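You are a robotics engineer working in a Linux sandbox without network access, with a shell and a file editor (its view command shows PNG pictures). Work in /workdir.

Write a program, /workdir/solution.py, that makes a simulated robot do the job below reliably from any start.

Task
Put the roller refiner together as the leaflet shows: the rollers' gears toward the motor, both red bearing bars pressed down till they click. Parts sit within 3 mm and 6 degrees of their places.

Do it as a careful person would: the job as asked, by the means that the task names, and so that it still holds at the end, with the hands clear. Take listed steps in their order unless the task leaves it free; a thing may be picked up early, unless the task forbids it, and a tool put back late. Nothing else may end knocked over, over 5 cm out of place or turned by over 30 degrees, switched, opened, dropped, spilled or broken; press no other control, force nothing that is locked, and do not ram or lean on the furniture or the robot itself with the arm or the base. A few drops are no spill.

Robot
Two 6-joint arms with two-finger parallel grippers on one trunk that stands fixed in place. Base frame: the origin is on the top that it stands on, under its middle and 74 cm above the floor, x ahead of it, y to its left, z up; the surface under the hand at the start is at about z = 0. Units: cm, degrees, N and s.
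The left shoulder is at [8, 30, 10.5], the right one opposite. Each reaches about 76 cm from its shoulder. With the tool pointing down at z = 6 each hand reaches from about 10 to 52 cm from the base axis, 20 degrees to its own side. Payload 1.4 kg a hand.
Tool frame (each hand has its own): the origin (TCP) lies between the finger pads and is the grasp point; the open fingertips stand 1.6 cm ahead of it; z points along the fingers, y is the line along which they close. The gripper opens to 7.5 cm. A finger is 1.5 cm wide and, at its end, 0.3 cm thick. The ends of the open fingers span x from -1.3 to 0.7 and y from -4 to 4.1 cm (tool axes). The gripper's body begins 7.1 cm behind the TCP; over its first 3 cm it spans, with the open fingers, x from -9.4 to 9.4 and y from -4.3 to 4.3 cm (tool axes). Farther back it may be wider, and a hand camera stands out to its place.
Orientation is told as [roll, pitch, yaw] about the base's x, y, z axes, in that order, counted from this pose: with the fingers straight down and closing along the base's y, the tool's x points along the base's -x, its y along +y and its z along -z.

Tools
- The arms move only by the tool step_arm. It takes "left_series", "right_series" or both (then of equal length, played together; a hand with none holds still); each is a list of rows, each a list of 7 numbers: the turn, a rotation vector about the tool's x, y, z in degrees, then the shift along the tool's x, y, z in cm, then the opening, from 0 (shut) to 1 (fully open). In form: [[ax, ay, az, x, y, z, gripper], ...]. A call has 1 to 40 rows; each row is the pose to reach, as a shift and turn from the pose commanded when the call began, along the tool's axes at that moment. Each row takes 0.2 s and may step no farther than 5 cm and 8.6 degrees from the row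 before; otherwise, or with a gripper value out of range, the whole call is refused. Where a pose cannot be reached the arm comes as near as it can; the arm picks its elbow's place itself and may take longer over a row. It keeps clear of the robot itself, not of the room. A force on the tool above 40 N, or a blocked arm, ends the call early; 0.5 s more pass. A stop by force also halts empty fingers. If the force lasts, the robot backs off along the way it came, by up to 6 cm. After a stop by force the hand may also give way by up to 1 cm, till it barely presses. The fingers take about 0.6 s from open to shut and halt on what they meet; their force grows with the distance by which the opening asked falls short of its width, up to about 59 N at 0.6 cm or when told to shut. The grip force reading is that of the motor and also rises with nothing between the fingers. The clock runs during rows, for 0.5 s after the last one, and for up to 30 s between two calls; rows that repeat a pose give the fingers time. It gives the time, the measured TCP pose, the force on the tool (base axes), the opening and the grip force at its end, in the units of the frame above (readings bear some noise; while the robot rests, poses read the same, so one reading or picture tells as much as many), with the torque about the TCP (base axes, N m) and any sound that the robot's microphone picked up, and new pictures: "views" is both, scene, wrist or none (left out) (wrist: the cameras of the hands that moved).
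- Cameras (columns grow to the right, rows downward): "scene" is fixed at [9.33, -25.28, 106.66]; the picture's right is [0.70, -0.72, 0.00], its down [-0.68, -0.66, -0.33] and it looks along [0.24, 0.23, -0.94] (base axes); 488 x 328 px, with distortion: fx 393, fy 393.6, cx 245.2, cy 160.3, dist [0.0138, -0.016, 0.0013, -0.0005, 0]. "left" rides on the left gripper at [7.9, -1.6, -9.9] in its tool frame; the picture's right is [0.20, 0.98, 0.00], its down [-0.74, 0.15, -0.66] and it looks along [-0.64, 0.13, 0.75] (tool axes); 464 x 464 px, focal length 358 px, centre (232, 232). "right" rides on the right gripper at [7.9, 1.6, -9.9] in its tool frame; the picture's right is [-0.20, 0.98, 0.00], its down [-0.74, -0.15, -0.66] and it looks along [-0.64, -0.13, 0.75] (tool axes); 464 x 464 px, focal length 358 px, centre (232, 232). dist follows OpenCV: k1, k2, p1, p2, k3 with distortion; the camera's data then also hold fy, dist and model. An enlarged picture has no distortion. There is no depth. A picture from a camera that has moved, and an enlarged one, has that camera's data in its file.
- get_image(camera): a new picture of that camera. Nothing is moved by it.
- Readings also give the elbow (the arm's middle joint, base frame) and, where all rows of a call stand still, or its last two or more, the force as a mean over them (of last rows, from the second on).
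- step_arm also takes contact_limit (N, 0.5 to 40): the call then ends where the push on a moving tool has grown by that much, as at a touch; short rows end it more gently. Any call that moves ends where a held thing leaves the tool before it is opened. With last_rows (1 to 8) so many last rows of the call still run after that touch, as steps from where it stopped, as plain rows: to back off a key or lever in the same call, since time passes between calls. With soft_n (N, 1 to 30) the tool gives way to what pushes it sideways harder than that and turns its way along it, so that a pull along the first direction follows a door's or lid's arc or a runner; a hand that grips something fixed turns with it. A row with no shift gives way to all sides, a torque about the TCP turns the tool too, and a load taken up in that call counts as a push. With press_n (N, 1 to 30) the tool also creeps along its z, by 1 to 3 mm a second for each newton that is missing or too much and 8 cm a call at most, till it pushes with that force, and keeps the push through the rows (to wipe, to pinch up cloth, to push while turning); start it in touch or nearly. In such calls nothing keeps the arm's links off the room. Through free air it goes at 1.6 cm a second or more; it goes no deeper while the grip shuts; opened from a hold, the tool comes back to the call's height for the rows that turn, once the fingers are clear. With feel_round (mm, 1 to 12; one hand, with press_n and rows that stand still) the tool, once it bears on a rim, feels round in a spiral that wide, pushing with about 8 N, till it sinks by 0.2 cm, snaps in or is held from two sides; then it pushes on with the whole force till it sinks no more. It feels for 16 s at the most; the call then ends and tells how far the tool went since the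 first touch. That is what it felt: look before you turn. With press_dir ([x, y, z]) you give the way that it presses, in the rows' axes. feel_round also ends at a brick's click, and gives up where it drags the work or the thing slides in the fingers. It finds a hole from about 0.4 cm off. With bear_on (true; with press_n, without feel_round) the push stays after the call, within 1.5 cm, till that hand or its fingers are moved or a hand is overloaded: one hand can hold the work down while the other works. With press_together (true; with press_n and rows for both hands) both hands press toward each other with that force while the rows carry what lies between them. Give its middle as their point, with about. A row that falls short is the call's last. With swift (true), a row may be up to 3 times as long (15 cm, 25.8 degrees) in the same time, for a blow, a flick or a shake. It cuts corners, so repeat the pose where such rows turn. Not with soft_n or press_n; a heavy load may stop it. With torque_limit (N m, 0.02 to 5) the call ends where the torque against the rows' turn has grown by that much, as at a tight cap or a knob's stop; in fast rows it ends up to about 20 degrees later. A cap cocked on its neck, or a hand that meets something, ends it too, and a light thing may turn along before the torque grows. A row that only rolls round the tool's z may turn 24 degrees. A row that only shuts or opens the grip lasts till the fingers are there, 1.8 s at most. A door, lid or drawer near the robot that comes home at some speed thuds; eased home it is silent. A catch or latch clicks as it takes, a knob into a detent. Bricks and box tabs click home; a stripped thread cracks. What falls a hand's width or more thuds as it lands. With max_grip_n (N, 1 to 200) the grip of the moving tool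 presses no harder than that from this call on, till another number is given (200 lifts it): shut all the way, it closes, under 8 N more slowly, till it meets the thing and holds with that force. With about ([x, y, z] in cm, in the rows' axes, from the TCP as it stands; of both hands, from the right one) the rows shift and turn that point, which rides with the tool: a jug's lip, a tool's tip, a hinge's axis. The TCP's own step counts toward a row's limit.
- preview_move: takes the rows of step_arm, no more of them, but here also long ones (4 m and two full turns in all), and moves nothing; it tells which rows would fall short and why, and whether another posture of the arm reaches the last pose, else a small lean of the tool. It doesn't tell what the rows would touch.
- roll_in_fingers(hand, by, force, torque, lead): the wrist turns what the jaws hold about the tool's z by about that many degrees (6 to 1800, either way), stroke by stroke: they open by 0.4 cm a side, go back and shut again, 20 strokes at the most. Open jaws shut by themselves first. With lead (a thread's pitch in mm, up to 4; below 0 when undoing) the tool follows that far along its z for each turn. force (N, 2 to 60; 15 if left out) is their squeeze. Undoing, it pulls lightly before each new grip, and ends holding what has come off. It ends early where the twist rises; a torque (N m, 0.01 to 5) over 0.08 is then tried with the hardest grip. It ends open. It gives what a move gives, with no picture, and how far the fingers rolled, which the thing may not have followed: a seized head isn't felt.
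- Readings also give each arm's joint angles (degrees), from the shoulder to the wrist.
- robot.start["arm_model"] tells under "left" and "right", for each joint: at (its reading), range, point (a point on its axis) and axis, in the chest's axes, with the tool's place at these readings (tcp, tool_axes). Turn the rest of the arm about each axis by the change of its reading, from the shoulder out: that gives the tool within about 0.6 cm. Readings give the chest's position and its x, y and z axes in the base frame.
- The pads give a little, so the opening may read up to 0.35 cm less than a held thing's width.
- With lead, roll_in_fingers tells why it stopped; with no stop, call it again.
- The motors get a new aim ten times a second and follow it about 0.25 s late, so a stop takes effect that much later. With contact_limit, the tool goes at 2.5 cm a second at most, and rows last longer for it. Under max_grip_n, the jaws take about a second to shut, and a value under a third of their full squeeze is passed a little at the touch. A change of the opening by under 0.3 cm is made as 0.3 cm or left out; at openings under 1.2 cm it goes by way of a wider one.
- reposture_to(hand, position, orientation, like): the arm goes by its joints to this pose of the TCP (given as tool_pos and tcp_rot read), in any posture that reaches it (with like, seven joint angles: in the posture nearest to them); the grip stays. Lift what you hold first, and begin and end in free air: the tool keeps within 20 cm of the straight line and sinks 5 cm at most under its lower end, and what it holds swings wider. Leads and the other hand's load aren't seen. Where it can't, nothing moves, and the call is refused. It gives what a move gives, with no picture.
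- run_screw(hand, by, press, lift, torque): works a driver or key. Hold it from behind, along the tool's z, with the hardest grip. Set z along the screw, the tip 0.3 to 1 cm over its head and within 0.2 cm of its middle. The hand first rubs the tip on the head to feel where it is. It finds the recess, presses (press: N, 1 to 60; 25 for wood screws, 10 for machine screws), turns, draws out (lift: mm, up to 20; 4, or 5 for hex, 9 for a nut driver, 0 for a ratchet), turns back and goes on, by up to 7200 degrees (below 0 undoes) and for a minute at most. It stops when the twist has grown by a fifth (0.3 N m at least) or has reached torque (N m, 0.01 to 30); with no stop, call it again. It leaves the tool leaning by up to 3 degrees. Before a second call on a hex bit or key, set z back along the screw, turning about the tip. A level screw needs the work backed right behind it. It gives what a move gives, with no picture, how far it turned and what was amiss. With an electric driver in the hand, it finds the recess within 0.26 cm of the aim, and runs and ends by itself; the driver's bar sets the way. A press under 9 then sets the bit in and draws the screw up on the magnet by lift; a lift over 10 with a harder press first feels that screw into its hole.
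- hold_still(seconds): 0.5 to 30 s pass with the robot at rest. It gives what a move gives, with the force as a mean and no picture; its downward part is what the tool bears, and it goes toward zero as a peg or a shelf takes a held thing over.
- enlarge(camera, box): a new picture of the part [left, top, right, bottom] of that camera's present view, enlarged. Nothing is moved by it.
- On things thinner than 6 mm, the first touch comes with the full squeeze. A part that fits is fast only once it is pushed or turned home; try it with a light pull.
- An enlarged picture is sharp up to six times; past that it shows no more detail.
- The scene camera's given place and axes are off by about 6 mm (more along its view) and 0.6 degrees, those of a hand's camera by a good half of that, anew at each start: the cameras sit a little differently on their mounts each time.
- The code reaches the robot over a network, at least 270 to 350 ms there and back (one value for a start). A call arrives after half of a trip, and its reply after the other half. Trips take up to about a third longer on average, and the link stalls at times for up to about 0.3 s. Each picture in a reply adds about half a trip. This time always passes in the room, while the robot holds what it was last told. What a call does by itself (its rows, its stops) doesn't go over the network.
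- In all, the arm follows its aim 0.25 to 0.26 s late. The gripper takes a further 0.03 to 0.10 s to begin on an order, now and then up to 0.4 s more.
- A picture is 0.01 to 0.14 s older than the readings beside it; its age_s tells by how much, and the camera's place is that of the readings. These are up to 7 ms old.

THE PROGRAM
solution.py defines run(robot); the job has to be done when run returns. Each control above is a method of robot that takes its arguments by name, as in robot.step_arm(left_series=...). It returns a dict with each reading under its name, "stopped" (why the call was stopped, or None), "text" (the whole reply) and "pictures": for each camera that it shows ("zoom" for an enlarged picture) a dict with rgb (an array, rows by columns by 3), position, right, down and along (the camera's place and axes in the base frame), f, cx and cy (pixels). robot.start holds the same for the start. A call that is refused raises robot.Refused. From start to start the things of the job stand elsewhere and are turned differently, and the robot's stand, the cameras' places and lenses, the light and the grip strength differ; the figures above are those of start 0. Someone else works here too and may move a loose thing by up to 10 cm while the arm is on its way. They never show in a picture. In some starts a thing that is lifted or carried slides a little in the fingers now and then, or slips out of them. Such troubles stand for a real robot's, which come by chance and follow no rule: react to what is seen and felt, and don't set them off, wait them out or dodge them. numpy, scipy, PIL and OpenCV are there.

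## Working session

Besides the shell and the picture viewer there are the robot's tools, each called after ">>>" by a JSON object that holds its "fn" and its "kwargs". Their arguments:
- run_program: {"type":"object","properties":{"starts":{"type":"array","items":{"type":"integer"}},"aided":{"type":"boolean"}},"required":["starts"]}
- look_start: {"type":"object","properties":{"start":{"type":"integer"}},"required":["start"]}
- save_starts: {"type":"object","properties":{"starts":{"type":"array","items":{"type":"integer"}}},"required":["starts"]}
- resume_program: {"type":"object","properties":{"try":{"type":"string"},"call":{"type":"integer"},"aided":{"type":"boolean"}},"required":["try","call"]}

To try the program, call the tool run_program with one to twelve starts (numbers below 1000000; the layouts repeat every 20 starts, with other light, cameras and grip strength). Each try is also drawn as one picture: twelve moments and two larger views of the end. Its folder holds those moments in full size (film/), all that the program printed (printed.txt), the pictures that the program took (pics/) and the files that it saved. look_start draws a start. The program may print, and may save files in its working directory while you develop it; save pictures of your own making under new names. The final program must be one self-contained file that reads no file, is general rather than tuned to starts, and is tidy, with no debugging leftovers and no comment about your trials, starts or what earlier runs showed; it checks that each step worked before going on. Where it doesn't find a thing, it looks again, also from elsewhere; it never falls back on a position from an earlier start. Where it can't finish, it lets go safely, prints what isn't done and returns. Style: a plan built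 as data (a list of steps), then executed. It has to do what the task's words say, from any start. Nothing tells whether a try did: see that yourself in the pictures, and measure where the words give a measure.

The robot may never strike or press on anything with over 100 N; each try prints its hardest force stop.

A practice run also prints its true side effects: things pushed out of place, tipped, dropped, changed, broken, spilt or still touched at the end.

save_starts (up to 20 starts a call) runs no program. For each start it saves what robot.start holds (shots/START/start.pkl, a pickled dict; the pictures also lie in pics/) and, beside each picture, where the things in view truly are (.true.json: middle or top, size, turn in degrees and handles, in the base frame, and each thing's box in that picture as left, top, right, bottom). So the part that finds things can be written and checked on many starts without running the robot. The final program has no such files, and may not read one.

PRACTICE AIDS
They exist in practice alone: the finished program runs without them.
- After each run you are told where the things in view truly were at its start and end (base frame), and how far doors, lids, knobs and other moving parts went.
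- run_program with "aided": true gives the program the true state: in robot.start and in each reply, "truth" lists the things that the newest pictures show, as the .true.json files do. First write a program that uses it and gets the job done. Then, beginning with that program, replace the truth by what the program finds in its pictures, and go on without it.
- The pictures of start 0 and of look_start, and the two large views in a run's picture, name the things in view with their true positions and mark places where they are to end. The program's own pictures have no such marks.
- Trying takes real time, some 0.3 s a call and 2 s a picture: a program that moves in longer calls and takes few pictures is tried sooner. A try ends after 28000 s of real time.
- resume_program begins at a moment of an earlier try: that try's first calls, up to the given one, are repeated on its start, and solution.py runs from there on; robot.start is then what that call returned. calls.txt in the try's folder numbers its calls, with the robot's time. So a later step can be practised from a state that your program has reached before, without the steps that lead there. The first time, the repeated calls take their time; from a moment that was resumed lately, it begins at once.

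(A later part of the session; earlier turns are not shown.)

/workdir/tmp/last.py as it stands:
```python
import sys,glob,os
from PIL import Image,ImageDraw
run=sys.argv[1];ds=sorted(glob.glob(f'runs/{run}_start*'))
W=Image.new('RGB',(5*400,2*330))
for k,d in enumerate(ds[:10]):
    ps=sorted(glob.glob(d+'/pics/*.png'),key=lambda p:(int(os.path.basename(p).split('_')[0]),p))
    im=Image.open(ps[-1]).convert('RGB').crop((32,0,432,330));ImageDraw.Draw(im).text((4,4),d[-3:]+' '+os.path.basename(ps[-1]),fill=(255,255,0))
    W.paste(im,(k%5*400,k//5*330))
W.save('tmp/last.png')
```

>>> {"fn": "run_program", "kwargs": {"starts": [420,421,422,423,424,425,426,427,428,429]}}

```text
start 420: the program ran to its end; ended at 1218 s after 588 calls; force stops 0; side effects: none; picture: runs/036_start420/film.png
truly, at the start (base frame, cm): drip pan middle [30.3, 23.0, 1.7], turned -90.0 degrees; refiner roller middle [42.6, 16.0, 4.0], turned -90.0 degrees; refiner roller middle [42.6, 23.0, 4.0], turned -90.0 degrees; refiner roller middle [42.6, 30.0, 4.0], turned -90.0 degrees; feed hopper middle [45.2, -21.7, 3.0], turned -66.0 degrees; take-off chute middle [49.5, -39.2, 1.7], turned 82.0 degrees; bearing bar middle [36.3, -25.3, 1.5], turned -99.0 degrees; bearing bar middle [15.2, -9.2, 0.6], turned -123.0 degrees; roller refiner middle [38.1, -2.1, 6.2], turned -90.0 degrees; roller kit board middle [37.5, -2.5, 2.2], turned -90.0 degrees; refiner leaflet middle [65.5, 1.2, 13.3], turned -93.0 degrees
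truly, at the end (base frame, cm): drip pan middle [35.0, -1.5, 3.1], turned -90.0 degrees; refiner roller middle [35.2, -1.6, 6.5], turned -90.0 degrees; refiner roller middle [35.2, -5.5, 6.5], turned -90.0 degrees; refiner roller middle [35.3, 2.6, 6.5], turned -90.0 degrees; feed hopper middle [35.0, 0.6, 10.8], turned -90.0 degrees; take-off chute middle [35.0, -10.9, 6.2], turned -90.0 degrees; bearing bar middle [30.6, -1.5, 8.6], turned 90.0 degrees; bearing bar middle [39.4, -1.5, 8.6], turned -90.0 degrees
Step: look over the table
Step: set the pan between the walls
Step: lay a roller into the slots on the chute's side
Step: lay a roller into the middle slots
Step: lay a roller into the last slots
Step: set a bar on the motor's wall
Step: press that bar till it clicks
Step: set a bar on the front wall
Step: press that bar till it clicks
Step: set the hopper on the tall pins
Step: set the chute on the low pins
  setback: the chute has slid in the fingers
Step: take the hands away
The refiner is put together.

start 421: the program ran to its end; ended at 1345 s after 627 calls; force stops 0; side effects: none; picture: runs/036_start421/film.png
truly, at the start (base frame, cm): drip pan middle [21.1, 12.7, 1.4], turned -92.0 degrees; refiner roller middle [42.6, 6.0, 4.0], turned -90.0 degrees; refiner roller middle [42.6, 13.0, 4.0], turned -90.0 degrees; refiner roller middle [42.6, 20.0, 4.0], turned -90.0 degrees; feed hopper middle [54.4, -29.5, 2.2], turned 0.0 degrees; take-off chute middle [45.3, -50.6, 1.6], turned -37.0 degrees; bearing bar middle [32.5, -36.5, 2.4], turned -90.0 degrees; bearing bar middle [21.5, -43.1, 1.2], turned -126.0 degrees; roller refiner middle [38.1, -12.1, 6.2], turned -90.0 degrees; roller kit board middle [37.5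, -12.5, 2.2], turned -90.0 degrees
truly, at the end (base frame, cm): drip pan middle [35.0, -11.6, 3.1], turned -90.0 degrees; refiner roller middle [35.2, -15.5, 6.5], turned -90.0 degrees; refiner roller middle [35.3, -7.5, 6.5], turned -90.0 degrees; refiner roller middle [35.1, -11.5, 6.5], turned -90.0 degrees; feed hopper middle [35.0, -9.5, 10.8], turned 90.0 degrees; take-off chute middle [35.0, -20.9, 6.2], turned -90.0 degrees; bearing bar middle [39.4, -11.5, 8.6], turned 90.0 degrees; bearing bar middle [30.6, -11.5, 8.6], turned 90.0 degrees; roller refiner middle [38.1, -12.1, 6.2], turned -90.0 degrees; roller kit board middle [37.5, -12.5, 2.2], turned -90.0 degrees
Step: look over the table
Step: set the pan between the walls
Step: lay a roller into the slots on the chute's side
Step: lay a roller into the middle slots
Step: lay a roller into the last slots
Step: set a bar on the motor's wall
Step: press that bar till it clicks
Step: set a bar on the front wall
Step: press that bar till it clicks
Step: set the hopper on the tall pins
Step: set the chute on the low pins
Step: take the hands away
The refiner is put together.

start 422: the program ran to its end; ended at 1282 s after 628 calls; force stops 0; side effects: none; picture: runs/036_start422/film.png
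truly, at the start (base frame, cm): drip pan middle [19.3, 10.0, 1.7], turned -136.0 degrees; refiner roller middle [37.6, 6.0, 4.0], turned -90.0 degrees; refiner roller middle [37.6, 13.0, 4.0], turned -90.0 degrees; refiner roller middle [37.6, 20.0, 4.0], turned -90.0 degrees; feed hopper middle [36.1, -33.5, 3.0], turned 16.0 degrees; take-off chute middle [46.1, -48.7, 1.6], turned -31.0 degrees; bearing bar middle [31.6, -50.2, 1.6], turned 27.0 degrees; bearing bar middle [18.5, -39.8, 1.5], turned -78.0 degrees; roller refiner middle [33.1, -12.1, 6.2], turned -90.0 degrees; refiner leaflet middle [60.3, -7.8, 13.3], turned -89.0 degrees; roller kit board middle [32.5, -12.5, 2.2], turned -90.0 degrees
truly, at the end (base frame, cm): drip pan middle [30.0, -11.4, 3.1], turned -90.0 degrees; refiner roller middle [30.1, -15.6, 6.5], turned -90.0 degrees; refiner roller middle [30.1, -7.4, 6.5], turned -90.0 degrees; refiner roller middle [30.2, -11.5, 6.5], turned -90.0 degrees; feed hopper middle [30.1, -9.5, 10.8], turned 90.0 degrees; take-off chute middle [30.1, -20.9, 6.2], turned -90.0 degrees; bearing bar middle [25.6, -11.5, 8.6], turned 90.0 degrees; bearing bar middle [34.4, -11.5, 8.6], turned 90.0 degrees; roller refiner middle [33.1, -12.1, 6.2], turned -90.0 degrees; roller kit board middle [32.5, -12.5, 2.2], turned -90.0 degrees
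Step: look over the table
Step: set the pan between the walls
Step: lay a roller into the slots on the chute's side
Step: lay a roller into the middle slots
Step: lay a roller into the last slots
Step: set a bar on the motor's wall
  setback: the bar isn't where it was
Step: press that bar till it clicks
Step: set a bar on the front wall
Step: press that bar till it clicks
Step: set the hopper on the tall pins
Step: set the chute on the low pins
Step: take the hands away
The refiner is put together.

start 423: the program ran to its end; ended at 1227 s after 592 calls; force stops 0; side effects: none; picture: runs/036_start423/film.png
truly, at the start (base frame, cm): drip pan middle [20.2, 18.4, 1.5], turned -25.0 degrees; refiner roller middle [42.6, 16.0, 4.0], turned -90.0 degrees; refiner roller middle [42.6, 23.0, 4.0], turned -90.0 degrees; refiner roller middle [42.6, 30.0, 4.0], turned -90.0 degrees; feed hopper middle [42.3, -23.6, 3.0], turned -26.0 degrees; take-off chute middle [46.2, -37.6, 2.6], turned -75.0 degrees; bearing bar middle [34.7, -34.2, 1.5], turned -117.0 degrees; bearing bar middle [15.2, -10.9, 0.6], turned -97.0 degrees; roller refiner middle [38.1, -2.1, 6.2], turned -90.0 degrees; roller kit board middle [37.5, -2.5, 2.2], turned -90.0 degrees; refiner leaflet middle [66.7, -9.5, 13.3], turned -97.0 degrees
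truly, at the end (base frame, cm): drip pan middle [35.1, -1.5, 3.1], turned 90.0 degrees; refiner roller middle [35.3, -1.5, 6.5], turned -90.0 degrees; refiner roller middle [35.2, 2.6, 6.5], turned -90.0 degrees; refiner roller middle [35.1, -5.6, 6.5], turned -90.0 degrees; feed hopper middle [35.0, 0.6, 10.8], turned -90.0 degrees; take-off chute middle [35.0, -10.9, 6.2], turned -90.0 degrees; bearing bar middle [30.6, -1.5, 8.6], turned 90.0 degrees; bearing bar middle [39.4, -1.5, 8.6], turned 90.0 degrees
Step: look over the table
Step: set the pan between the walls
Step: lay a roller into the slots on the chute's side
Step: lay a roller into the middle slots
Step: lay a roller into the last slots
Step: set a bar on the motor's wall
Step: press that bar till it clicks
Step: set a bar on the front wall
Step: press that bar till it clicks
Step: set the hopper on the tall pins
Step: set the chute on the low pins
Step: take the hands away
The refiner is put together.

start 424: the program ran to its end; ended at 1091 s after 564 calls; force stops 0; side effects: none; picture: runs/036_start424/film.png
truly, at the start (base frame, cm): drip pan middle [21.5, 21.8, 1.4], turned 98.0 degrees; refiner roller middle [42.6, 16.0, 4.0], turned -90.0 degrees; refiner roller middle [42.6, 23.0, 4.0], turned -90.0 degrees; refiner roller middle [42.6, 30.0, 4.0], turned -90.0 degrees; feed hopper middle [47.0, -21.4, 3.0], turned 16.0 degrees; take-off chute middle [41.2, -36.6, 2.7], turned -56.0 degrees; bearing bar middle [32.5, -26.5, 2.4], turned -90.0 degrees; bearing bar middle [22.6, -26.0, 1.2], turned 101.0 degrees; roller refiner middle [38.1, -2.1, 6.2], turned -90.0 degrees; roller kit board middle [37.5, -2.5, 2.2], turned -90.0 degrees; refiner leaflet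 middle [68.0, -8.2, 13.3], turned -88.0 degrees
truly, at the end (base frame, cm): drip pan middle [35.2, -1.4, 3.1], turned 89.0 degrees; refiner roller middle [35.2, -1.6, 6.5], turned -90.0 degrees; refiner roller middle [35.2, 2.6, 6.5], turned -90.0 degrees; refiner roller middle [35.2, -5.6, 6.5], turned -90.0 degrees; feed hopper middle [35.0, 0.6, 10.8], turned 90.0 degrees; take-off chute middle [35.1, -10.9, 6.2], turned -90.0 degrees; bearing bar middle [39.4, -1.5, 8.6], turned -90.0 degrees; bearing bar middle [30.6, -1.5, 8.6], turned 90.0 degrees
Step: look over the table
Step: set the pan between the walls
Step: lay a roller into the slots on the chute's side
Step: lay a roller into the middle slots
Step: lay a roller into the last slots
Step: set a bar on the motor's wall
Step: press that bar till it clicks
Step: set a bar on the front wall
Step: press that bar till it clicks
Step: set the hopper on the tall pins
Step: set the chute on the low pins
  setback: the chute lies a little differently
Step: take the hands away
The refiner is put together.

start 425: the program ran to its end; ended at 1168 s after 567 calls; force stops 0; side effects: none; picture: runs/036_start425/film.png
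truly, at the start (base frame, cm): drip pan middle [24.5, 26.7, 1.7], turned -118.0 degrees; refiner roller middle [42.6, 21.0, 4.0], turned -90.0 degrees; refiner roller middle [42.6, 28.0, 4.0], turned -90.0 degrees; refiner roller middle [42.6, 35.0, 4.0], turned -90.0 degrees; feed hopper middle [43.5, -16.5, 3.0], turned -90.0 degrees; take-off chute middle [52.2, -34.0, 1.5], turned -137.0 degrees; bearing bar middle [48.9, -22.6, 1.5], turned 5.0 degrees; bearing bar middle [12.5, -12.4, 0.6], turned 136.0 degrees; roller refiner middle [38.1, 2.9, 6.2], turned -90.0 degrees; roller kit board middle [37.5, 2.5, 2.2], turned -90.0 degrees; refiner leaflet middle [66.3, 8.7, 13.3], turned -88.0 degrees
truly, at the end (base frame, cm): drip pan middle [35.1, 3.5, 3.1], turned -90.0 degrees; refiner roller middle [35.2, 3.4, 6.5], turned -90.0 degrees; refiner roller middle [35.1, -0.6, 6.5], turned -90.0 degrees; refiner roller middle [35.1, 7.6, 6.5], turned -90.0 degrees; feed hopper middle [35.0, 5.6, 10.8], turned -90.0 degrees; take-off chute middle [35.0, -5.9, 6.2], turned -90.0 degrees; bearing bar middle [30.6, 3.5, 8.6], turned 90.0 degrees; bearing bar middle [39.4, 3.5, 8.6], turned 90.0 degrees
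Step: look over the table
Step: set the pan between the walls
Step: lay a roller into the slots on the chute's side
Step: lay a roller into the middle slots
Step: lay a roller into the last slots
Step: set a bar on the motor's wall
Step: press that bar till it clicks
Step: set a bar on the front wall
Step: press that bar till it clicks
Step: set the hopper on the tall pins
Step: set the chute on the low pins
Step: take the hands away
The refiner is put together.

start 426: the program ran to its end; ended at 1153 s after 578 calls; force stops 0; side effects: none; picture: runs/036_start426/film.png
truly, at the start (base frame, cm): drip pan middle [20.5, 17.7, 1.7], turned 158.0 degrees; refiner roller middle [37.6, 16.0, 4.0], turned -90.0 degrees; refiner roller middle [37.6, 23.0, 4.0], turned -90.0 degrees; refiner roller middle [37.6, 30.0, 4.0], turned -90.0 degrees; feed hopper middle [45.8, -21.8, 3.0], turned -29.0 degrees; take-off chute middle [37.3, -41.5, 1.5], turned 38.0 degrees; bearing bar middle [30.2, -32.2, 1.5], turned -90.0 degrees; bearing bar middle [18.3, -13.9, 1.5], turned 92.0 degrees; roller refiner middle [33.1, -2.1, 6.2], turned -90.0 degrees; roller kit board middle [32.5, -2.5, 2.2], turned -90.0 degrees; refiner leaflet middle [64.4, -5.9, 13.3], turned -89.0 degrees
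truly, at the end (base frame, cm): drip pan middle [30.2, -1.5, 3.1], turned -90.0 degrees; refiner roller middle [30.3, 2.5, 6.5], turned -90.0 degrees; refiner roller middle [30.2, -5.5, 6.5], turned -90.0 degrees; refiner roller middle [30.2, -1.6, 6.5], turned -90.0 degrees; feed hopper middle [30.0, 0.5, 10.8], turned -90.0 degrees; take-off chute middle [30.0, -10.9, 6.2], turned -90.0 degrees; bearing bar middle [34.4, -1.5, 8.6], turned 90.0 degrees; bearing bar middle [25.6, -1.5, 8.6], turned 90.0 degrees
Step: look over the table
Step: set the pan between the walls
Step: lay a roller into the slots on the chute's side
Step: lay a roller into the middle slots
Step: lay a roller into the last slots
Step: set a bar on the motor's wall
Step: press that bar till it clicks
Step: set a bar on the front wall
Step: press that bar till it clicks
Step: set the hopper on the tall pins
Step: set the chute on the low pins
Step: take the hands away
The refiner is put together.

start 427: the program ran to its end; ended at 1264 s after 620 calls; force stops 0; side effects: none; picture: runs/036_start427/film.png
truly, at the start (base frame, cm): drip pan middle [19.5, 17.5, 1.4], turned -30.0 degrees; refiner roller middle [42.6, 16.0, 4.0], turned -90.0 degrees; refiner roller middle [42.6, 23.0, 4.0], turned -90.0 degrees; refiner roller middle [42.6, 30.0, 4.0], turned -90.0 degrees; feed hopper middle [39.8, -20.9, 3.0], turned -14.0 degrees; take-off chute middle [49.3, -40.9, 1.6], turned -25.0 degrees; bearing bar middle [32.5, -26.5, 2.4], turned -90.0 degrees; bearing bar middle [29.4, -37.1, 1.5], turned -17.0 degrees; roller refiner middle [38.1, -2.1, 6.2], turned -90.0 degrees; roller kit board middle [37.5, -2.5, 2.2], turned -90.0 degrees; refiner leaflet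 middle [65.3, -0.9, 13.3], turned -89.0 degrees
truly, at the end (base frame, cm): drip pan middle [34.9, -1.6, 3.1], turned 90.0 degrees; refiner roller middle [35.3, -5.6, 6.5], turned -90.0 degrees; refiner roller middle [35.2, 2.6, 6.5], turned -90.0 degrees; refiner roller middle [35.2, -1.6, 6.5], turned -90.0 degrees; feed hopper middle [35.0, 0.6, 10.8], turned -90.0 degrees; take-off chute middle [35.0, -10.9, 6.2], turned -90.0 degrees; bearing bar middle [39.4, -1.5, 8.6], turned -90.0 degrees; bearing bar middle [30.6, -1.5, 8.6], turned 90.0 degrees
Step: look over the table
Step: set the pan between the walls
Step: lay a roller into the slots on the chute's side
Step: lay a roller into the middle slots
Step: lay a roller into the last slots
Step: set a bar on the motor's wall
Step: press that bar till it clicks
Step: set a bar on the front wall
Step: press that bar till it clicks
Step: set the hopper on the tall pins
Step: set the chute on the low pins
Step: take the hands away
The refiner is put together.

start 428: the program ran to its end; ended at 1300 s after 624 calls; force stops 0; side effects: none; picture: runs/036_start428/film.png
truly, at the start (base frame, cm): drip pan middle [24.7, 26.8, 1.7], turned -85.0 degrees; refiner roller middle [42.6, 21.0, 4.0], turned -90.0 degrees; refiner roller middle [42.6, 28.0, 4.0], turned -90.0 degrees; refiner roller middle [42.6, 35.0, 4.0], turned -90.0 degrees; feed hopper middle [41.6, -18.1, 3.0], turned 95.0 degrees; take-off chute middle [52.7, -26.5, 1.4], turned -175.0 degrees; bearing bar middle [43.9, -36.0, 1.3], turned 11.0 degrees; bearing bar middle [16.9, -5.4, 0.6], turned 58.0 degrees; roller refiner middle [38.1, 2.9, 6.2], turned -90.0 degrees; roller kit board middle [37.5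, 2.5, 2.2], turned -90.0 degrees; refiner leaflet middle [67.0, 9.2, 13.3], turned -86.0 degrees
truly, at the end (base frame, cm): drip pan middle [35.1, 3.6, 3.1], turned -90.0 degrees; refiner roller middle [35.2, 7.6, 6.5], turned -90.0 degrees; refiner roller middle [35.2, 3.5, 6.5], turned -90.0 degrees; refiner roller middle [35.2, -0.5, 6.5], turned -90.0 degrees; feed hopper middle [35.0, 5.5, 10.8], turned 90.0 degrees; take-off chute middle [35.0, -6.0, 6.2], turned -90.0 degrees; bearing bar middle [30.6, 3.5, 8.6], turned 90.0 degrees; bearing bar middle [39.4, 3.5, 8.6], turned 90.0 degrees
Step: look over the table
Step: set the pan between the walls
Step: lay a roller into the slots on the chute's side
Step: lay a roller into the middle slots
Step: lay a roller into the last slots
Step: set a bar on the motor's wall
Step: press that bar till it clicks
Step: set a bar on the front wall
Step: press that bar till it clicks
Step: set the hopper on the tall pins
Step: set the chute on the low pins
Step: take the hands away
The refiner is put together.

start 429: the program ran to its end; ended at 1319 s after 639 calls; force stops 0; side effects: none; picture: runs/036_start429/film.png
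truly, at the start (base frame, cm): drip pan middle [27.5, 19.7, 1.7], turned -99.0 degrees; refiner roller middle [42.6, 16.0, 4.0], turned -90.0 degrees; refiner roller middle [42.6, 23.0, 4.0], turned -90.0 degrees; refiner roller middle [42.6, 30.0, 4.0], turned -90.0 degrees; feed hopper middle [40.6, -19.4, 3.0], turned 57.0 degrees; take-off chute middle [50.5, -39.0, 1.7], turned 93.0 degrees; bearing bar middle [32.5, -26.5, 2.4], turned -90.0 degrees; bearing bar middle [20.9, -10.5, 1.2], turned -153.0 degrees; roller refiner middle [38.1, -2.1, 6.2], turned -90.0 degrees; roller kit board middle [37.5, -2.5, 2.2], turned -90.0 degrees; refiner leaflet middle [65.6, -7.7, 13.3], turned -85.0 degrees
truly, at the end (base frame, cm): drip pan middle [35.1, -1.4, 3.1], turned -90.0 degrees; refiner roller middle [35.2, 2.6, 6.5], turned -90.0 degrees; refiner roller middle [35.2, -1.5, 6.5], turned -90.0 degrees; refiner roller middle [35.2, -5.6, 6.5], turned -90.0 degrees; feed hopper middle [35.0, 0.6, 10.8], turned 90.0 degrees; take-off chute middle [35.0, -10.9, 6.2], turned -90.0 degrees; bearing bar middle [39.4, -1.5, 8.6], turned -90.0 degrees; bearing bar middle [30.6, -1.5, 8.6], turned 90.0 degrees
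Step: look over the table
Step: set the pan between the walls
Step: lay a roller into the slots on the chute's side
Step: lay a roller into the middle slots
Step: lay a roller into the last slots
Step: set a bar on the motor's wall
Step: press that bar till it clicks
Step: set a bar on the front wall
  setback: the bar lies a little differently
Step: press that bar till it clicks
Step: set the hopper on the tall pins
Step: set the chute on the low pins
Step: take the hands away
The refiner is put together.
```

```bash
cd /workdir; ls runs/036_start420 runs/036_start420/film | head -40; for d in runs/036_start*; do echo $d $(grep -ci click $d/calls.txt); done; head -c 1500 runs/036_start420/calls.txt; python3 tmp/last.py 036
```

```text
runs/036_start420:
calls.txt
film
film.png
pics
printed.txt
solution.py

runs/036_start420/film:
00_0s.png
01_44s.png
02_84s.png
03_127s.png
04_211s.png
05_294s.png
06_410s.png
07_570s.png
08_790s.png
09_926s.png
10_1087s.png
11_1218s.png
runs/036_start420 0
runs/036_start421 0
runs/036_start422 0
runs/036_start423 0
runs/036_start424 0
runs/036_start425 0
runs/036_start426 0
runs/036_start427 0
runs/036_start428 0
runs/036_start429 0
1 1.0 s reposture_to
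2 1.4 s preview_move
3 4.4 s step_arm
4 5.5 s reposture_to
5 5.9 s preview_move
6 9.0 s step_arm
7 9.5 s preview_move
8 14.1 s step_arm
9 14.5 s get_image
10 15.1 s preview_move
11 17.7 s step_arm
12 18.1 s get_image
13 18.6 s preview_move
14 22.6 s step_arm
15 23.0 s get_image
16 23.6 s preview_move
17 26.4 s step_arm
18 26.8 s get_image
19 27.3 s preview_move
20 31.4 s step_arm
21 31.8 s get_image
22 32.3 s preview_move
23 34.6 s step_arm
24 34.9 s get_image
25 35.5 s preview_move
26 39.0 s step_arm
27 39.3 s get_image
28 39.9 s preview_move
29 43.3 s step_arm
30 43.7 s get_image
31 44.2 s preview_move
32 50.5 s step_arm
33 50.8 s get_image
34 51.6 s preview_move
35 57.9 s step_arm
36 58.3 s preview_move
37 64.7 s step_arm
38 65.1 s preview_move
39 66.8 s step_arm
40 67.1 s get_image
41 67.7 s preview_move
42 72.7 s step_arm
43 73.1 s get_image
44 73.7 s preview_move
45 78.1 s step_arm
46 78.6 s preview_move
47 84.1 s step_arm
48 84.5 s get_image
49 85.0 s preview_move
50 87.1 s step_arm
51 87.4 s get_image
52 87.9 s preview_move
53 91.0 s step_arm
54 91.4 s get_image
55 91.9 s preview_move
56 95.4 s step_arm
57 95.7 s get_image
58 96.3 s preview_move
59 101.9 s step_arm
60 102.3 s get_image
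61 102.9 s preview_move
62 105.1 s step_arm
63 105.5 s get_image
64 106.0 s preview_move
65 110.3 s step_arm
66 110.6 s get_image
67 111.3 s preview_move
68 116.5 s step_arm
69 116.9 s preview_move
70 120.6 s step_arm
71 120.9 s get_image
72 121.5 s preview_move
73 
```

View /workdir/tmp/last.png

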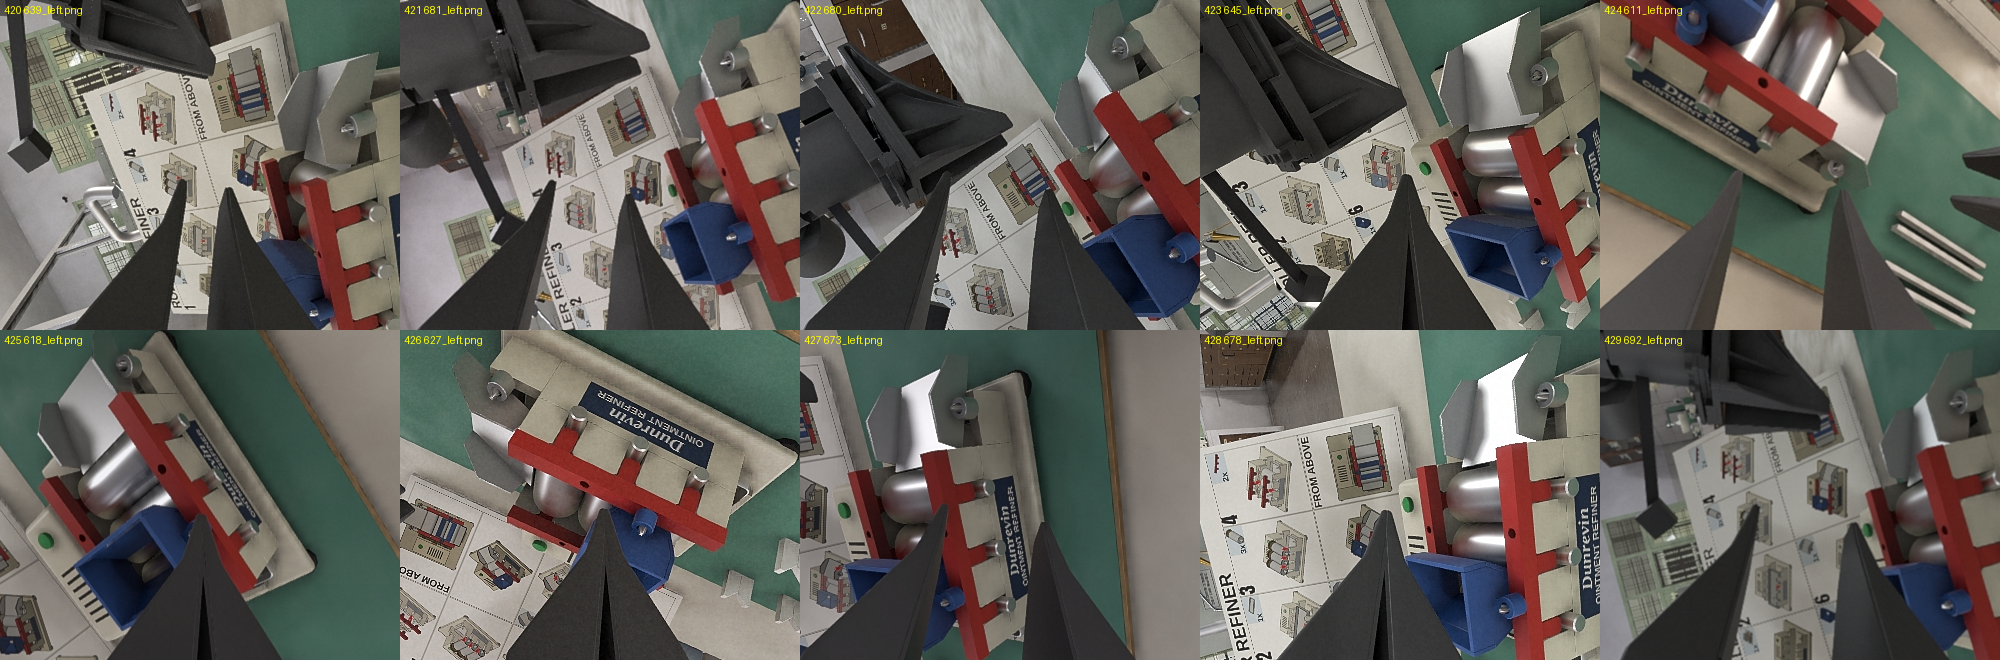

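View /workdir/runs/036_start420/film.png

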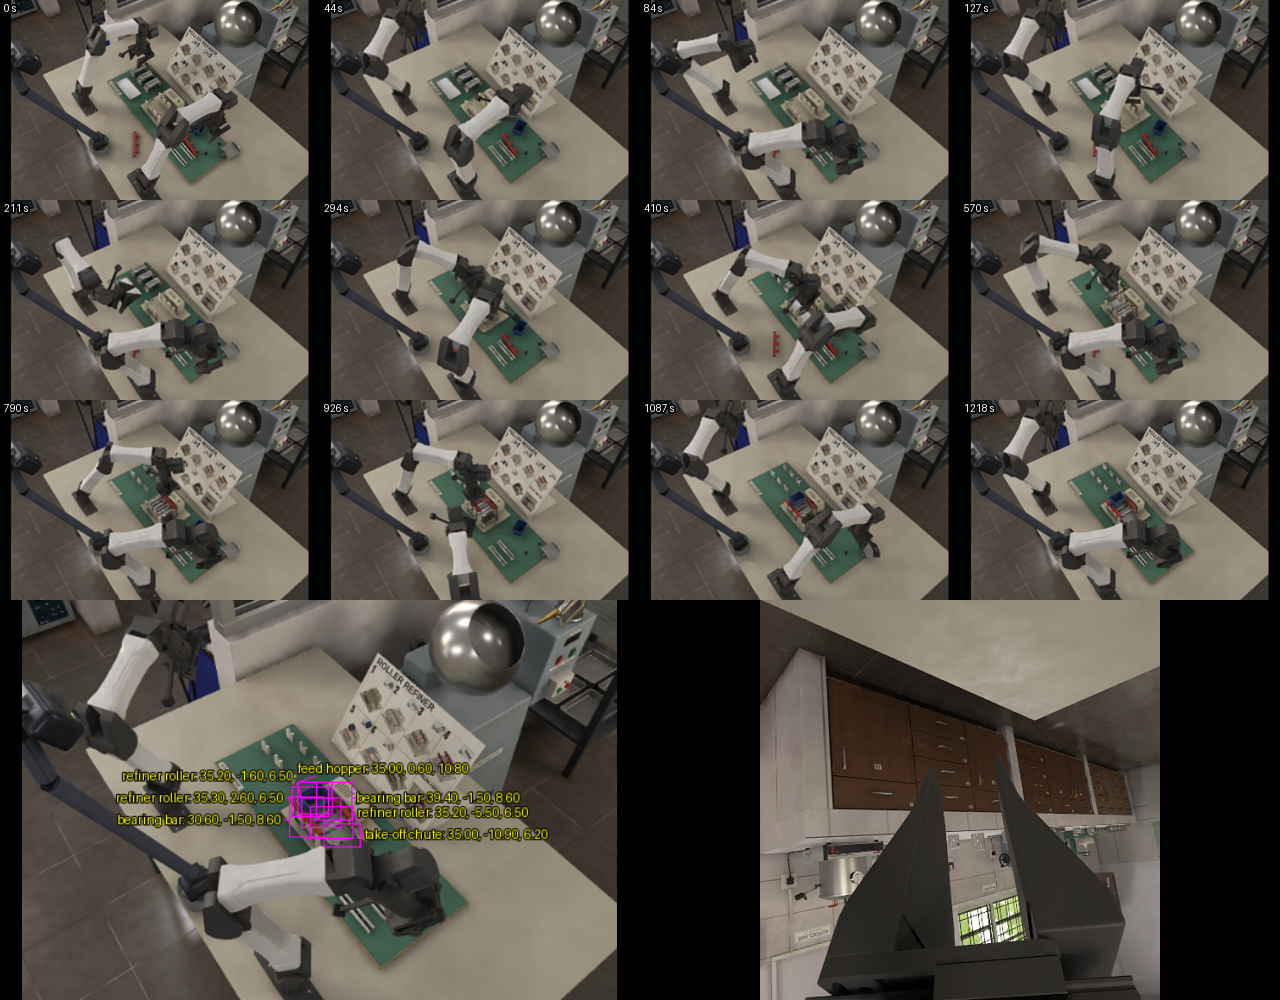

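```bash
cd /workdir && grep -n "click" solution.py | head -30
```

```text
452:        self.load, self.hold, self.jaws, self.clicks = None, None, FULL_OPENING, 0
535:            self.clicks += any(line.startswith("heard") and ("snap" in line or "click" in line)
2100:    """Presses down with shut fingertips from a pose just over something, harder each time, till it clicks."""
2101:    clicks, arm.jaws = arm.clicks, 0
2111:        if arm.clicks == clicks:
2114:    return arm.clicks > clicks
2117:def click_bar(cell, seat):
2118:    """Presses on the middle of a bar. It may have clicked already as it was set in."""
2130:            if not sits(cell, bar, seat, [arm]) or sum(arm.clicks for arm in cell.arms) < bars:
2131:                raise Setback("the bar hasn't clicked")
2150:    ("press that bar till it clicks", click_bar, (BACK_BAR,)),
2152:    ("press that bar till it clicks", click_bar, (FRONT_BAR,)),
```

>>> {"fn": "run_program", "kwargs": {"starts": [430,431,432,433,434,435,436,437,438,439]}}

```text
start 430: the program ran to its end; ended at 1180 s after 587 calls; force stops 0; side effects: none; picture: runs/037_start430/film.png
truly, at the start (base frame, cm): drip pan middle [19.2, 14.6, 1.3], turned -103.0 degrees; refiner roller middle [42.6, 16.0, 4.0], turned -90.0 degrees; refiner roller middle [42.6, 23.0, 4.0], turned -90.0 degrees; refiner roller middle [42.6, 30.0, 4.0], turned -90.0 degrees; feed hopper middle [38.9, -17.8, 3.0], turned 96.0 degrees; take-off chute middle [42.3, -39.4, 1.7], turned -117.0 degrees; bearing bar middle [41.2, -28.3, 1.5], turned 2.0 degrees; bearing bar middle [17.4, -17.0, 0.6], turned -41.0 degrees; roller refiner middle [38.1, -2.1, 6.2], turned -90.0 degrees; roller kit board middle [37.5, -2.5, 2.2],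 turned -90.0 degrees; refiner leaflet middle [65.3, -5.2, 13.3], turned -92.0 degrees
truly, at the end (base frame, cm): drip pan middle [35.1, -1.4, 3.1], turned -90.0 degrees; refiner roller middle [35.1, 2.6, 6.5], turned -90.0 degrees; refiner roller middle [35.2, -5.5, 6.5], turned -90.0 degrees; refiner roller middle [35.2, -1.6, 6.5], turned -90.0 degrees; feed hopper middle [35.0, 0.5, 10.8], turned 90.0 degrees; take-off chute middle [35.0, -10.9, 6.2], turned -90.0 degrees; bearing bar middle [30.6, -1.5, 8.6], turned 90.0 degrees; bearing bar middle [39.4, -1.5, 8.6], turned 90.0 degrees
Step: look over the table
Step: set the pan between the walls
Step: lay a roller into the slots on the chute's side
Step: lay a roller into the middle slots
Step: lay a roller into the last slots
Step: set a bar on the motor's wall
Step: press that bar till it clicks
Step: set a bar on the front wall
Step: press that bar till it clicks
Step: set the hopper on the tall pins
Step: set the chute on the low pins
Step: take the hands away
The refiner is put together.

start 431: the program ran to its end; ended at 1437 s after 671 calls; force stops 0; side effects: none; picture: runs/037_start431/film.png
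truly, at the start (base frame, cm): drip pan middle [19.8, 21.6, 1.4], turned 67.0 degrees; refiner roller middle [42.6, 16.0, 4.0], turned -90.0 degrees; refiner roller middle [42.6, 23.0, 4.0], turned -90.0 degrees; refiner roller middle [42.6, 30.0, 4.0], turned -90.0 degrees; feed hopper middle [40.6, -21.1, 3.0], turned 143.0 degrees; take-off chute middle [42.4, -41.6, 1.5], turned -72.0 degrees; bearing bar middle [31.9, -37.5, 1.5], turned 159.0 degrees; bearing bar middle [24.8, -24.0, 1.5], turned -95.0 degrees; roller refiner middle [38.1, -2.1, 6.2], turned -90.0 degrees; roller kit board middle [37.5, -2.5, 2.2], turned -90.0 degrees; refiner leaflet middle [65.7, -8.4, 13.3], turned -93.0 degrees
truly, at the end (base frame, cm): drip pan middle [34.8, -1.4, 3.1], turned 90.0 degrees; refiner roller middle [35.3, -1.5, 6.5], turned -90.0 degrees; refiner roller middle [35.2, -5.6, 6.5], turned -90.0 degrees; refiner roller middle [35.2, 2.6, 6.5], turned -90.0 degrees; feed hopper middle [35.0, 0.5, 10.8], turned 90.0 degrees; take-off chute middle [35.0, -10.9, 6.2], turned -90.0 degrees; bearing bar middle [30.6, -1.5, 8.6], turned 90.0 degrees; bearing bar middle [39.4, -1.5, 8.6], turned 90.0 degrees
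Step: look over the table
Step: set the pan between the walls
  setback: the pan isn't where it was
Step: lay a roller into the slots on the chute's side
Step: lay a roller into the middle slots
Step: lay a roller into the last slots
Step: set a bar on the motor's wall
Step: press that bar till it clicks
Step: set a bar on the front wall
Step: press that bar till it clicks
Step: set the hopper on the tall pins
Step: set the chute on the low pins
Step: take the hands away
The refiner is put together.

start 432: the program ran to its end; ended at 1334 s after 656 calls; force stops 0; side effects: none; picture: runs/037_start432/film.png
truly, at the start (base frame, cm): drip pan middle [25.8, 20.4, 1.7], turned -19.0 degrees; refiner roller middle [42.6, 16.0, 4.0], turned -90.0 degrees; refiner roller middle [42.6, 23.0, 4.0], turned -90.0 degrees; refiner roller middle [42.6, 30.0, 4.0], turned -90.0 degrees; feed hopper middle [45.3, -22.2, 3.0], turned 10.0 degrees; take-off chute middle [39.3, -41.4, 1.5], turned 49.0 degrees; bearing bar middle [32.5, -26.5, 2.4], turned -90.0 degrees; bearing bar middle [23.8, -33.4, 1.5], turned 92.0 degrees; roller refiner middle [38.1, -2.1, 6.2], turned -90.0 degrees; roller kit board middle [37.5, -2.5, 2.2], turned -90.0 degrees; refiner leaflet middle [64.9, -12.8, 13.3], turned -94.0 degrees; basket kit board middle [34.2, 21.1, -27.8], turned -90.0 degrees
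truly, at the end (base frame, cm): drip pan middle [35.0, -1.6, 3.1], turned 90.0 degrees; refiner roller middle [35.3, -1.6, 6.5], turned -90.0 degrees; refiner roller middle [35.1, -5.7, 6.5], turned -90.0 degrees; refiner roller middle [35.1, 2.6, 6.5], turned -90.0 degrees; feed hopper middle [35.0, 0.5, 10.8], turned 90.0 degrees; take-off chute middle [35.1, -11.0, 6.2], turned -90.0 degrees; bearing bar middle [39.4, -1.5, 8.6], turned -90.0 degrees; bearing bar middle [30.6, -1.5, 8.6], turned 90.0 degrees
Step: look over the table
Step: set the pan between the walls
Step: lay a roller into the slots on the chute's side
Step: lay a roller into the middle slots
Step: lay a roller into the last slots
Step: set a bar on the motor's wall
Step: press that bar till it clicks
Step: set a bar on the front wall
Step: press that bar till it clicks
Step: set the hopper on the tall pins
  setback: the fingers didn't close on the hopper as they should
  setback: the hopper isn't where it was
Step: set the chute on the low pins
Step: take the hands away
The refiner is put together.

start 433: the program ran to its end; ended at 1236 s after 607 calls; force stops 0; side effects: none; picture: runs/037_start433/film.png
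truly, at the start (base frame, cm): drip pan middle [22.6, 21.9, 1.6], turned 24.0 degrees; refiner roller middle [42.6, 16.0, 4.0], turned -90.0 degrees; refiner roller middle [42.6, 23.0, 4.0], turned -90.0 degrees; refiner roller middle [42.6, 30.0, 4.0], turned -90.0 degrees; feed hopper middle [45.8, -23.7, 3.0], turned 48.0 degrees; take-off chute middle [40.5, -37.9, 1.8], turned -46.0 degrees; bearing bar middle [32.5, -26.5, 2.4], turned -90.0 degrees; bearing bar middle [29.0, -34.5, 1.5], turned -10.0 degrees; roller refiner middle [38.1, -2.1, 6.2], turned -90.0 degrees; roller kit board middle [37.5, -2.5, 2.2], turned -90.0 degrees; refiner leaflet middle [67.6, 6.6, 13.3], turned -86.0 degrees
truly, at the end (base frame, cm): drip pan middle [35.0, -1.6, 3.1], turned 91.0 degrees; refiner roller middle [35.2, 2.5, 6.5], turned -90.0 degrees; refiner roller middle [35.1, -5.6, 6.5], turned -90.0 degrees; refiner roller middle [35.2, -1.6, 6.5], turned -90.0 degrees; feed hopper middle [35.0, 0.5, 10.8], turned 90.0 degrees; take-off chute middle [35.0, -10.9, 6.2], turned -90.0 degrees; bearing bar middle [39.4, -1.5, 8.6], turned -90.0 degrees; bearing bar middle [30.6, -1.5, 8.6], turned 90.0 degrees
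Step: look over the table
Step: set the pan between the walls
Step: lay a roller into the slots on the chute's side
Step: lay a roller into the middle slots
Step: lay a roller into the last slots
Step: set a bar on the motor's wall
Step: press that bar till it clicks
Step: set a bar on the front wall
Step: press that bar till it clicks
Step: set the hopper on the tall pins
Step: set the chute on the low pins
Step: take the hands away
The refiner is put together.

start 434: the program ran to its end; ended at 1291 s after 608 calls; force stops 0; side effects: none; picture: runs/037_start434/film.png
truly, at the start (base frame, cm): drip pan middle [15.2, -0.7, 0.8], turned -71.0 degrees; refiner roller middle [42.6, -4.0, 4.0], turned -90.0 degrees; refiner roller middle [42.6, 3.0, 4.0], turned -90.0 degrees; refiner roller middle [42.6, 10.0, 4.0], turned -90.0 degrees; feed hopper middle [43.0, -40.0, 3.0], turned -113.0 degrees; take-off chute middle [45.9, -61.0, 1.6], turned -33.0 degrees; bearing bar middle [32.5, -46.5, 2.4], turned -90.0 degrees; bearing bar middle [14.4, -43.9, 0.6], turned 112.0 degrees; roller kit board middle [37.5, -22.5, 2.2], turned -90.0 degrees; roller refiner middle [38.1, -22.1, 6.2], turned -90.0 degrees
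truly, at the end (base frame, cm): drip pan middle [35.1, -21.4, 3.1], turned -90.0 degrees; refiner roller middle [35.1, -17.4, 6.5], turned -90.0 degrees; refiner roller middle [35.1, -25.6, 6.5], turned -90.0 degrees; refiner roller middle [35.2, -21.6, 6.5], turned -90.0 degrees; feed hopper middle [35.0, -19.4, 10.8], turned -90.0 degrees; take-off chute middle [35.0, -30.9, 6.2], turned -90.0 degrees; bearing bar middle [39.4, -21.5, 8.6], turned 90.0 degrees; bearing bar middle [30.6, -21.5, 8.6], turned 90.0 degrees; roller refiner middle [38.1, -22.1, 6.2], turned -90.0 degrees; roller kit board middle [37.5, -22.5, 2.2], turned -90.0 degrees
Step: look over the table
Step: set the pan between the walls
Step: lay a roller into the slots on the chute's side
Step: lay a roller into the middle slots
Step: lay a roller into the last slots
Step: set a bar on the motor's wall
Step: press that bar till it clicks
Step: set a bar on the front wall
  setback: the bar needs a new grip
Step: press that bar till it clicks
Step: set the hopper on the tall pins
Step: set the chute on the low pins
  setback: the right arm was stopped: stopped in row 11 (right hand): the held thing left the tool; the commanded pose is now the measured one
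Step: take the hands away
The refiner is put together.

start 435: the program ran to its end; ended at 1499 s after 693 calls; force stops 0; side effects: none; picture: runs/037_start435/film.png
truly, at the start (base frame, cm): drip pan middle [20.3, 23.0, 1.7], turned -90.0 degrees; refiner roller middle [32.6, 16.0, 4.0], turned -90.0 degrees; refiner roller middle [32.6, 23.0, 4.0], turned -90.0 degrees; refiner roller middle [32.6, 30.0, 4.0], turned -90.0 degrees; feed hopper middle [28.4, -19.2, 3.0], turned -104.0 degrees; take-off chute middle [33.5, -33.8, 3.6], turned -90.0 degrees; bearing bar middle [24.4, -35.7, 1.5], turned 62.0 degrees; bearing bar middle [4.4, -13.8, 0.6], turned -32.0 degrees; refiner leaflet middle [56.5, -7.3, 13.3], turned -97.0 degrees; roller refiner middle [28.1, -2.1, 6.2], turned -90.0 degrees; roller kit board middle [27.5, -2.5, 2.2], turned -90.0 degrees
truly, at the end (base frame, cm): drip pan middle [25.2, -1.4, 3.1], turned 90.0 degrees; refiner roller middle [25.1, -5.5, 6.5], turned -90.0 degrees; refiner roller middle [25.1, -1.5, 6.5], turned -90.0 degrees; refiner roller middle [25.3, 2.5, 6.5], turned -90.0 degrees; feed hopper middle [25.0, 0.5, 10.8], turned -90.0 degrees; take-off chute middle [25.0, -10.9, 6.2], turned -90.0 degrees; bearing bar middle [29.4, -1.5, 8.6], turned 90.0 degrees; bearing bar middle [20.6, -1.5, 8.6], turned 90.0 degrees
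Step: look over the table
Step: set the pan between the walls
  setback: the pan isn't where it was
  setback: the pan isn't where it was
Step: lay a roller into the slots on the chute's side
Step: lay a roller into the middle slots
Step: lay a roller into the last slots
Step: set a bar on the motor's wall
Step: press that bar till it clicks
Step: set a bar on the front wall
  setback: the right arm was stopped: out of reach
Step: press that bar till it clicks
Step: set the hopper on the tall pins
Step: set the chute on the low pins
Step: take the hands away
The refiner is put together.

start 436: the program ran to its end; ended at 1158 s after 569 calls; force stops 0; side effects: none; picture: runs/037_start436/film.png
truly, at the start (base frame, cm): drip pan middle [16.6, 7.3, 0.8], turned -66.0 degrees; refiner roller middle [42.6, 6.0, 4.0], turned -90.0 degrees; refiner roller middle [42.6, 13.0, 4.0], turned -90.0 degrees; refiner roller middle [42.6, 20.0, 4.0], turned -90.0 degrees; feed hopper middle [48.6, -31.9, 3.0], turned 144.0 degrees; take-off chute middle [45.8, -49.9, 1.7], turned 103.0 degrees; bearing bar middle [32.5, -36.5, 2.4], turned -90.0 degrees; bearing bar middle [18.8, -21.5, 1.1], turned -172.0 degrees; roller refiner middle [38.1, -12.1, 6.2], turned -90.0 degrees; roller kit board middle [37.5, -12.5, 2.2], turned -90.0 degrees; refiner leaflet middle [65.1, -0.5, 13.3], turned -85.0 degrees
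truly, at the end (base frame, cm): drip pan middle [35.2, -11.5, 3.1], turned -90.0 degrees; refiner roller middle [35.2, -15.6, 6.5], turned -90.0 degrees; refiner roller middle [35.2, -7.5, 6.5], turned -90.0 degrees; refiner roller middle [35.2, -11.6, 6.5], turned -90.0 degrees; feed hopper middle [35.0, -9.5, 10.8], turned 91.0 degrees; take-off chute middle [35.1, -20.9, 6.2], turned -90.0 degrees; bearing bar middle [39.4, -11.5, 8.6], turned 89.0 degrees; bearing bar middle [30.6, -11.5, 8.6], turned 90.0 degrees; roller refiner middle [38.1, -12.1, 6.2], turned -90.0 degrees; roller kit board middle [37.5, -12.5, 2.2], turned -90.0 degrees
Step: look over the table
Step: set the pan between the walls
Step: lay a roller into the slots on the chute's side
Step: lay a roller into the middle slots
Step: lay a roller into the last slots
Step: set a bar on the motor's wall
Step: press that bar till it clicks
Step: set a bar on the front wall
Step: press that bar till it clicks
Step: set the hopper on the tall pins
Step: set the chute on the low pins
Step: take the hands away
The refiner is put together.

start 437: the program ran to its end; ended at 1533 s after 716 calls; force stops 0; side effects: none; picture: runs/037_start437/film.png
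truly, at the start (base frame, cm): drip pan middle [24.9, 20.6, 1.7], turned -58.0 degrees; refiner roller middle [42.6, 16.0, 4.0], turned -90.0 degrees; refiner roller middle [42.6, 23.0, 4.0], turned -90.0 degrees; refiner roller middle [42.6, 30.0, 4.0], turned -90.0 degrees; feed hopper middle [43.4, -24.2, 3.0], turned -173.0 degrees; take-off chute middle [50.4, -40.5, 1.7], turned -43.0 degrees; bearing bar middle [35.7, -22.2, 1.5], turned -78.0 degrees; bearing bar middle [18.9, -8.7, 1.0], turned 133.0 degrees; roller refiner middle [38.1, -2.1, 6.2], turned -90.0 degrees; roller kit board middle [37.5, -2.5, 2.2], turned -90.0 degrees; refiner leaflet middle [67.1, 1.4, 13.3], turned -95.0 degrees
truly, at the end (base frame, cm): drip pan middle [35.2, -1.5, 3.1], turned -90.0 degrees; refiner roller middle [35.2, -5.6, 6.5], turned -90.0 degrees; refiner roller middle [35.2, -1.6, 6.5], turned -90.0 degrees; refiner roller middle [35.2, 2.6, 6.5], turned -90.0 degrees; feed hopper middle [35.0, 0.6, 10.8], turned -90.0 degrees; take-off chute middle [35.0, -10.9, 6.2], turned -90.0 degrees; bearing bar middle [30.6, -1.5, 8.6], turned 90.0 degrees; bearing bar middle [39.4, -1.5, 8.6], turned 90.0 degrees
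Step: look over the table
Step: set the pan between the walls
Step: lay a roller into the slots on the chute's side
Step: lay a roller into the middle slots
Step: lay a roller into the last slots
Step: set a bar on the motor's wall
Step: press that bar till it clicks
Step: set a bar on the front wall
Step: press that bar till it clicks
Step: set the hopper on the tall pins
Step: set the chute on the low pins
  setback: the chute needs a new grip
  setback: the chute lies a little differently
  setback: the chute lies a little differently
  setback: the chute lies a little differently
  setback: the chute isn't where it was
Step: take the hands away
The refiner is put together.

start 438: the program ran to its end; ended at 1317 s after 640 calls; force stops 0; side effects: none; picture: runs/037_start438/film.png
truly, at the start (base frame, cm): drip pan middle [22.3, 27.7, 1.7], turned -113.0 degrees; refiner roller middle [37.6, 21.0, 4.0], turned -90.0 degrees; refiner roller middle [37.6, 28.0, 4.0], turned -90.0 degrees; refiner roller middle [37.6, 35.0, 4.0], turned -90.0 degrees; feed hopper middle [40.5, -17.4, 3.0], turned 82.0 degrees; take-off chute middle [40.6, -32.4, 1.8], turned -110.0 degrees; bearing bar middle [27.5, -21.5, 2.4], turned -90.0 degrees; bearing bar middle [7.9, -12.7, 0.6], turned 123.0 degrees; roller refiner middle [33.1, 2.9, 6.2], turned -90.0 degrees; roller kit board middle [32.5, 2.5, 2.2], turned -90.0 degrees; refiner leaflet middle [59.2, -0.5, 13.3], turned -87.0 degrees
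truly, at the end (base frame, cm): drip pan middle [30.1, 3.5, 3.1], turned -90.0 degrees; refiner roller middle [30.2, 7.6, 6.5], turned -90.0 degrees; refiner roller middle [30.3, -0.7, 6.5], turned -90.0 degrees; refiner roller middle [30.3, 3.5, 6.5], turned -90.0 degrees; feed hopper middle [30.0, 5.5, 10.8], turned 90.0 degrees; take-off chute middle [30.1, -5.9, 6.2], turned -90.0 degrees; bearing bar middle [34.4, 3.5, 8.6], turned -90.0 degrees; bearing bar middle [25.6, 3.5, 8.6], turned 91.0 degrees
Step: look over the table
Step: set the pan between the walls
Step: lay a roller into the slots on the chute's side
Step: lay a roller into the middle slots
Step: lay a roller into the last slots
Step: set a bar on the motor's wall
Step: press that bar till it clicks
Step: set a bar on the front wall
Step: press that bar till it clicks
Step: set the hopper on the tall pins
Step: set the chute on the low pins
  setback: the chute has slid in the fingers
Step: take the hands away
The refiner is put together.

start 439: the program ran to its end; ended at 1383 s after 642 calls; force stops 0; side effects: none; picture: runs/037_start439/film.png
truly, at the start (base frame, cm): drip pan middle [20.5, 9.6, 1.5], turned -35.0 degrees; refiner roller middle [42.6, 13.0, 4.0], turned -90.0 degrees; refiner roller middle [42.6, 20.0, 4.0], turned -90.0 degrees; feed hopper middle [39.2, -32.5, 3.0], turned -164.0 degrees; take-off chute middle [51.2, -47.1, 1.7], turned -33.0 degrees; bearing bar middle [32.5, -36.5, 2.4], turned -90.0 degrees; bearing bar middle [18.8, -19.8, 0.6], turned -83.0 degrees; roller refiner middle [38.1, -12.1, 6.2], turned -90.0 degrees; roller kit board middle [37.5, -12.5, 2.2], turned -90.0 degrees; refiner leaflet middle [67.6,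 -16.8, 13.3], turned -84.0 degrees
truly, at the end (base frame, cm): drip pan middle [35.0, -11.5, 3.1], turned -90.0 degrees; refiner roller middle [35.2, -15.5, 6.5], turned -90.0 degrees; refiner roller middle [35.1, -11.6, 6.5], turned -90.0 degrees; refiner roller middle [35.3, -7.5, 6.5], turned -90.0 degrees; feed hopper middle [35.1, -9.5, 10.8], turned -90.0 degrees; take-off chute middle [35.0, -20.9, 6.2], turned -90.0 degrees; bearing bar middle [39.4, -11.5, 8.6], turned 90.0 degrees; bearing bar middle [30.6, -11.5, 8.6], turned 90.0 degrees; roller refiner middle [38.1, -12.1, 6.2], turned -90.0 degrees; roller kit board middle [37.5, -12.5, 2.2], turned -90.0 degrees
Step: look over the table
Step: set the pan between the walls
Step: lay a roller into the slots on the chute's side
Step: lay a roller into the middle slots
Step: lay a roller into the last slots
Step: set a bar on the motor's wall
Step: press that bar till it clicks
Step: set a bar on the front wall
  setback: the bar isn't where it was
  setback: the fingers didn't close on the bar as they should
  setback: the bar isn't where it was
  setback: the bar needs a new grip
Step: press that bar till it clicks
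Step: set the hopper on the tall pins
Step: set the chute on the low pins
Step: take the hands away
The refiner is put together.
```

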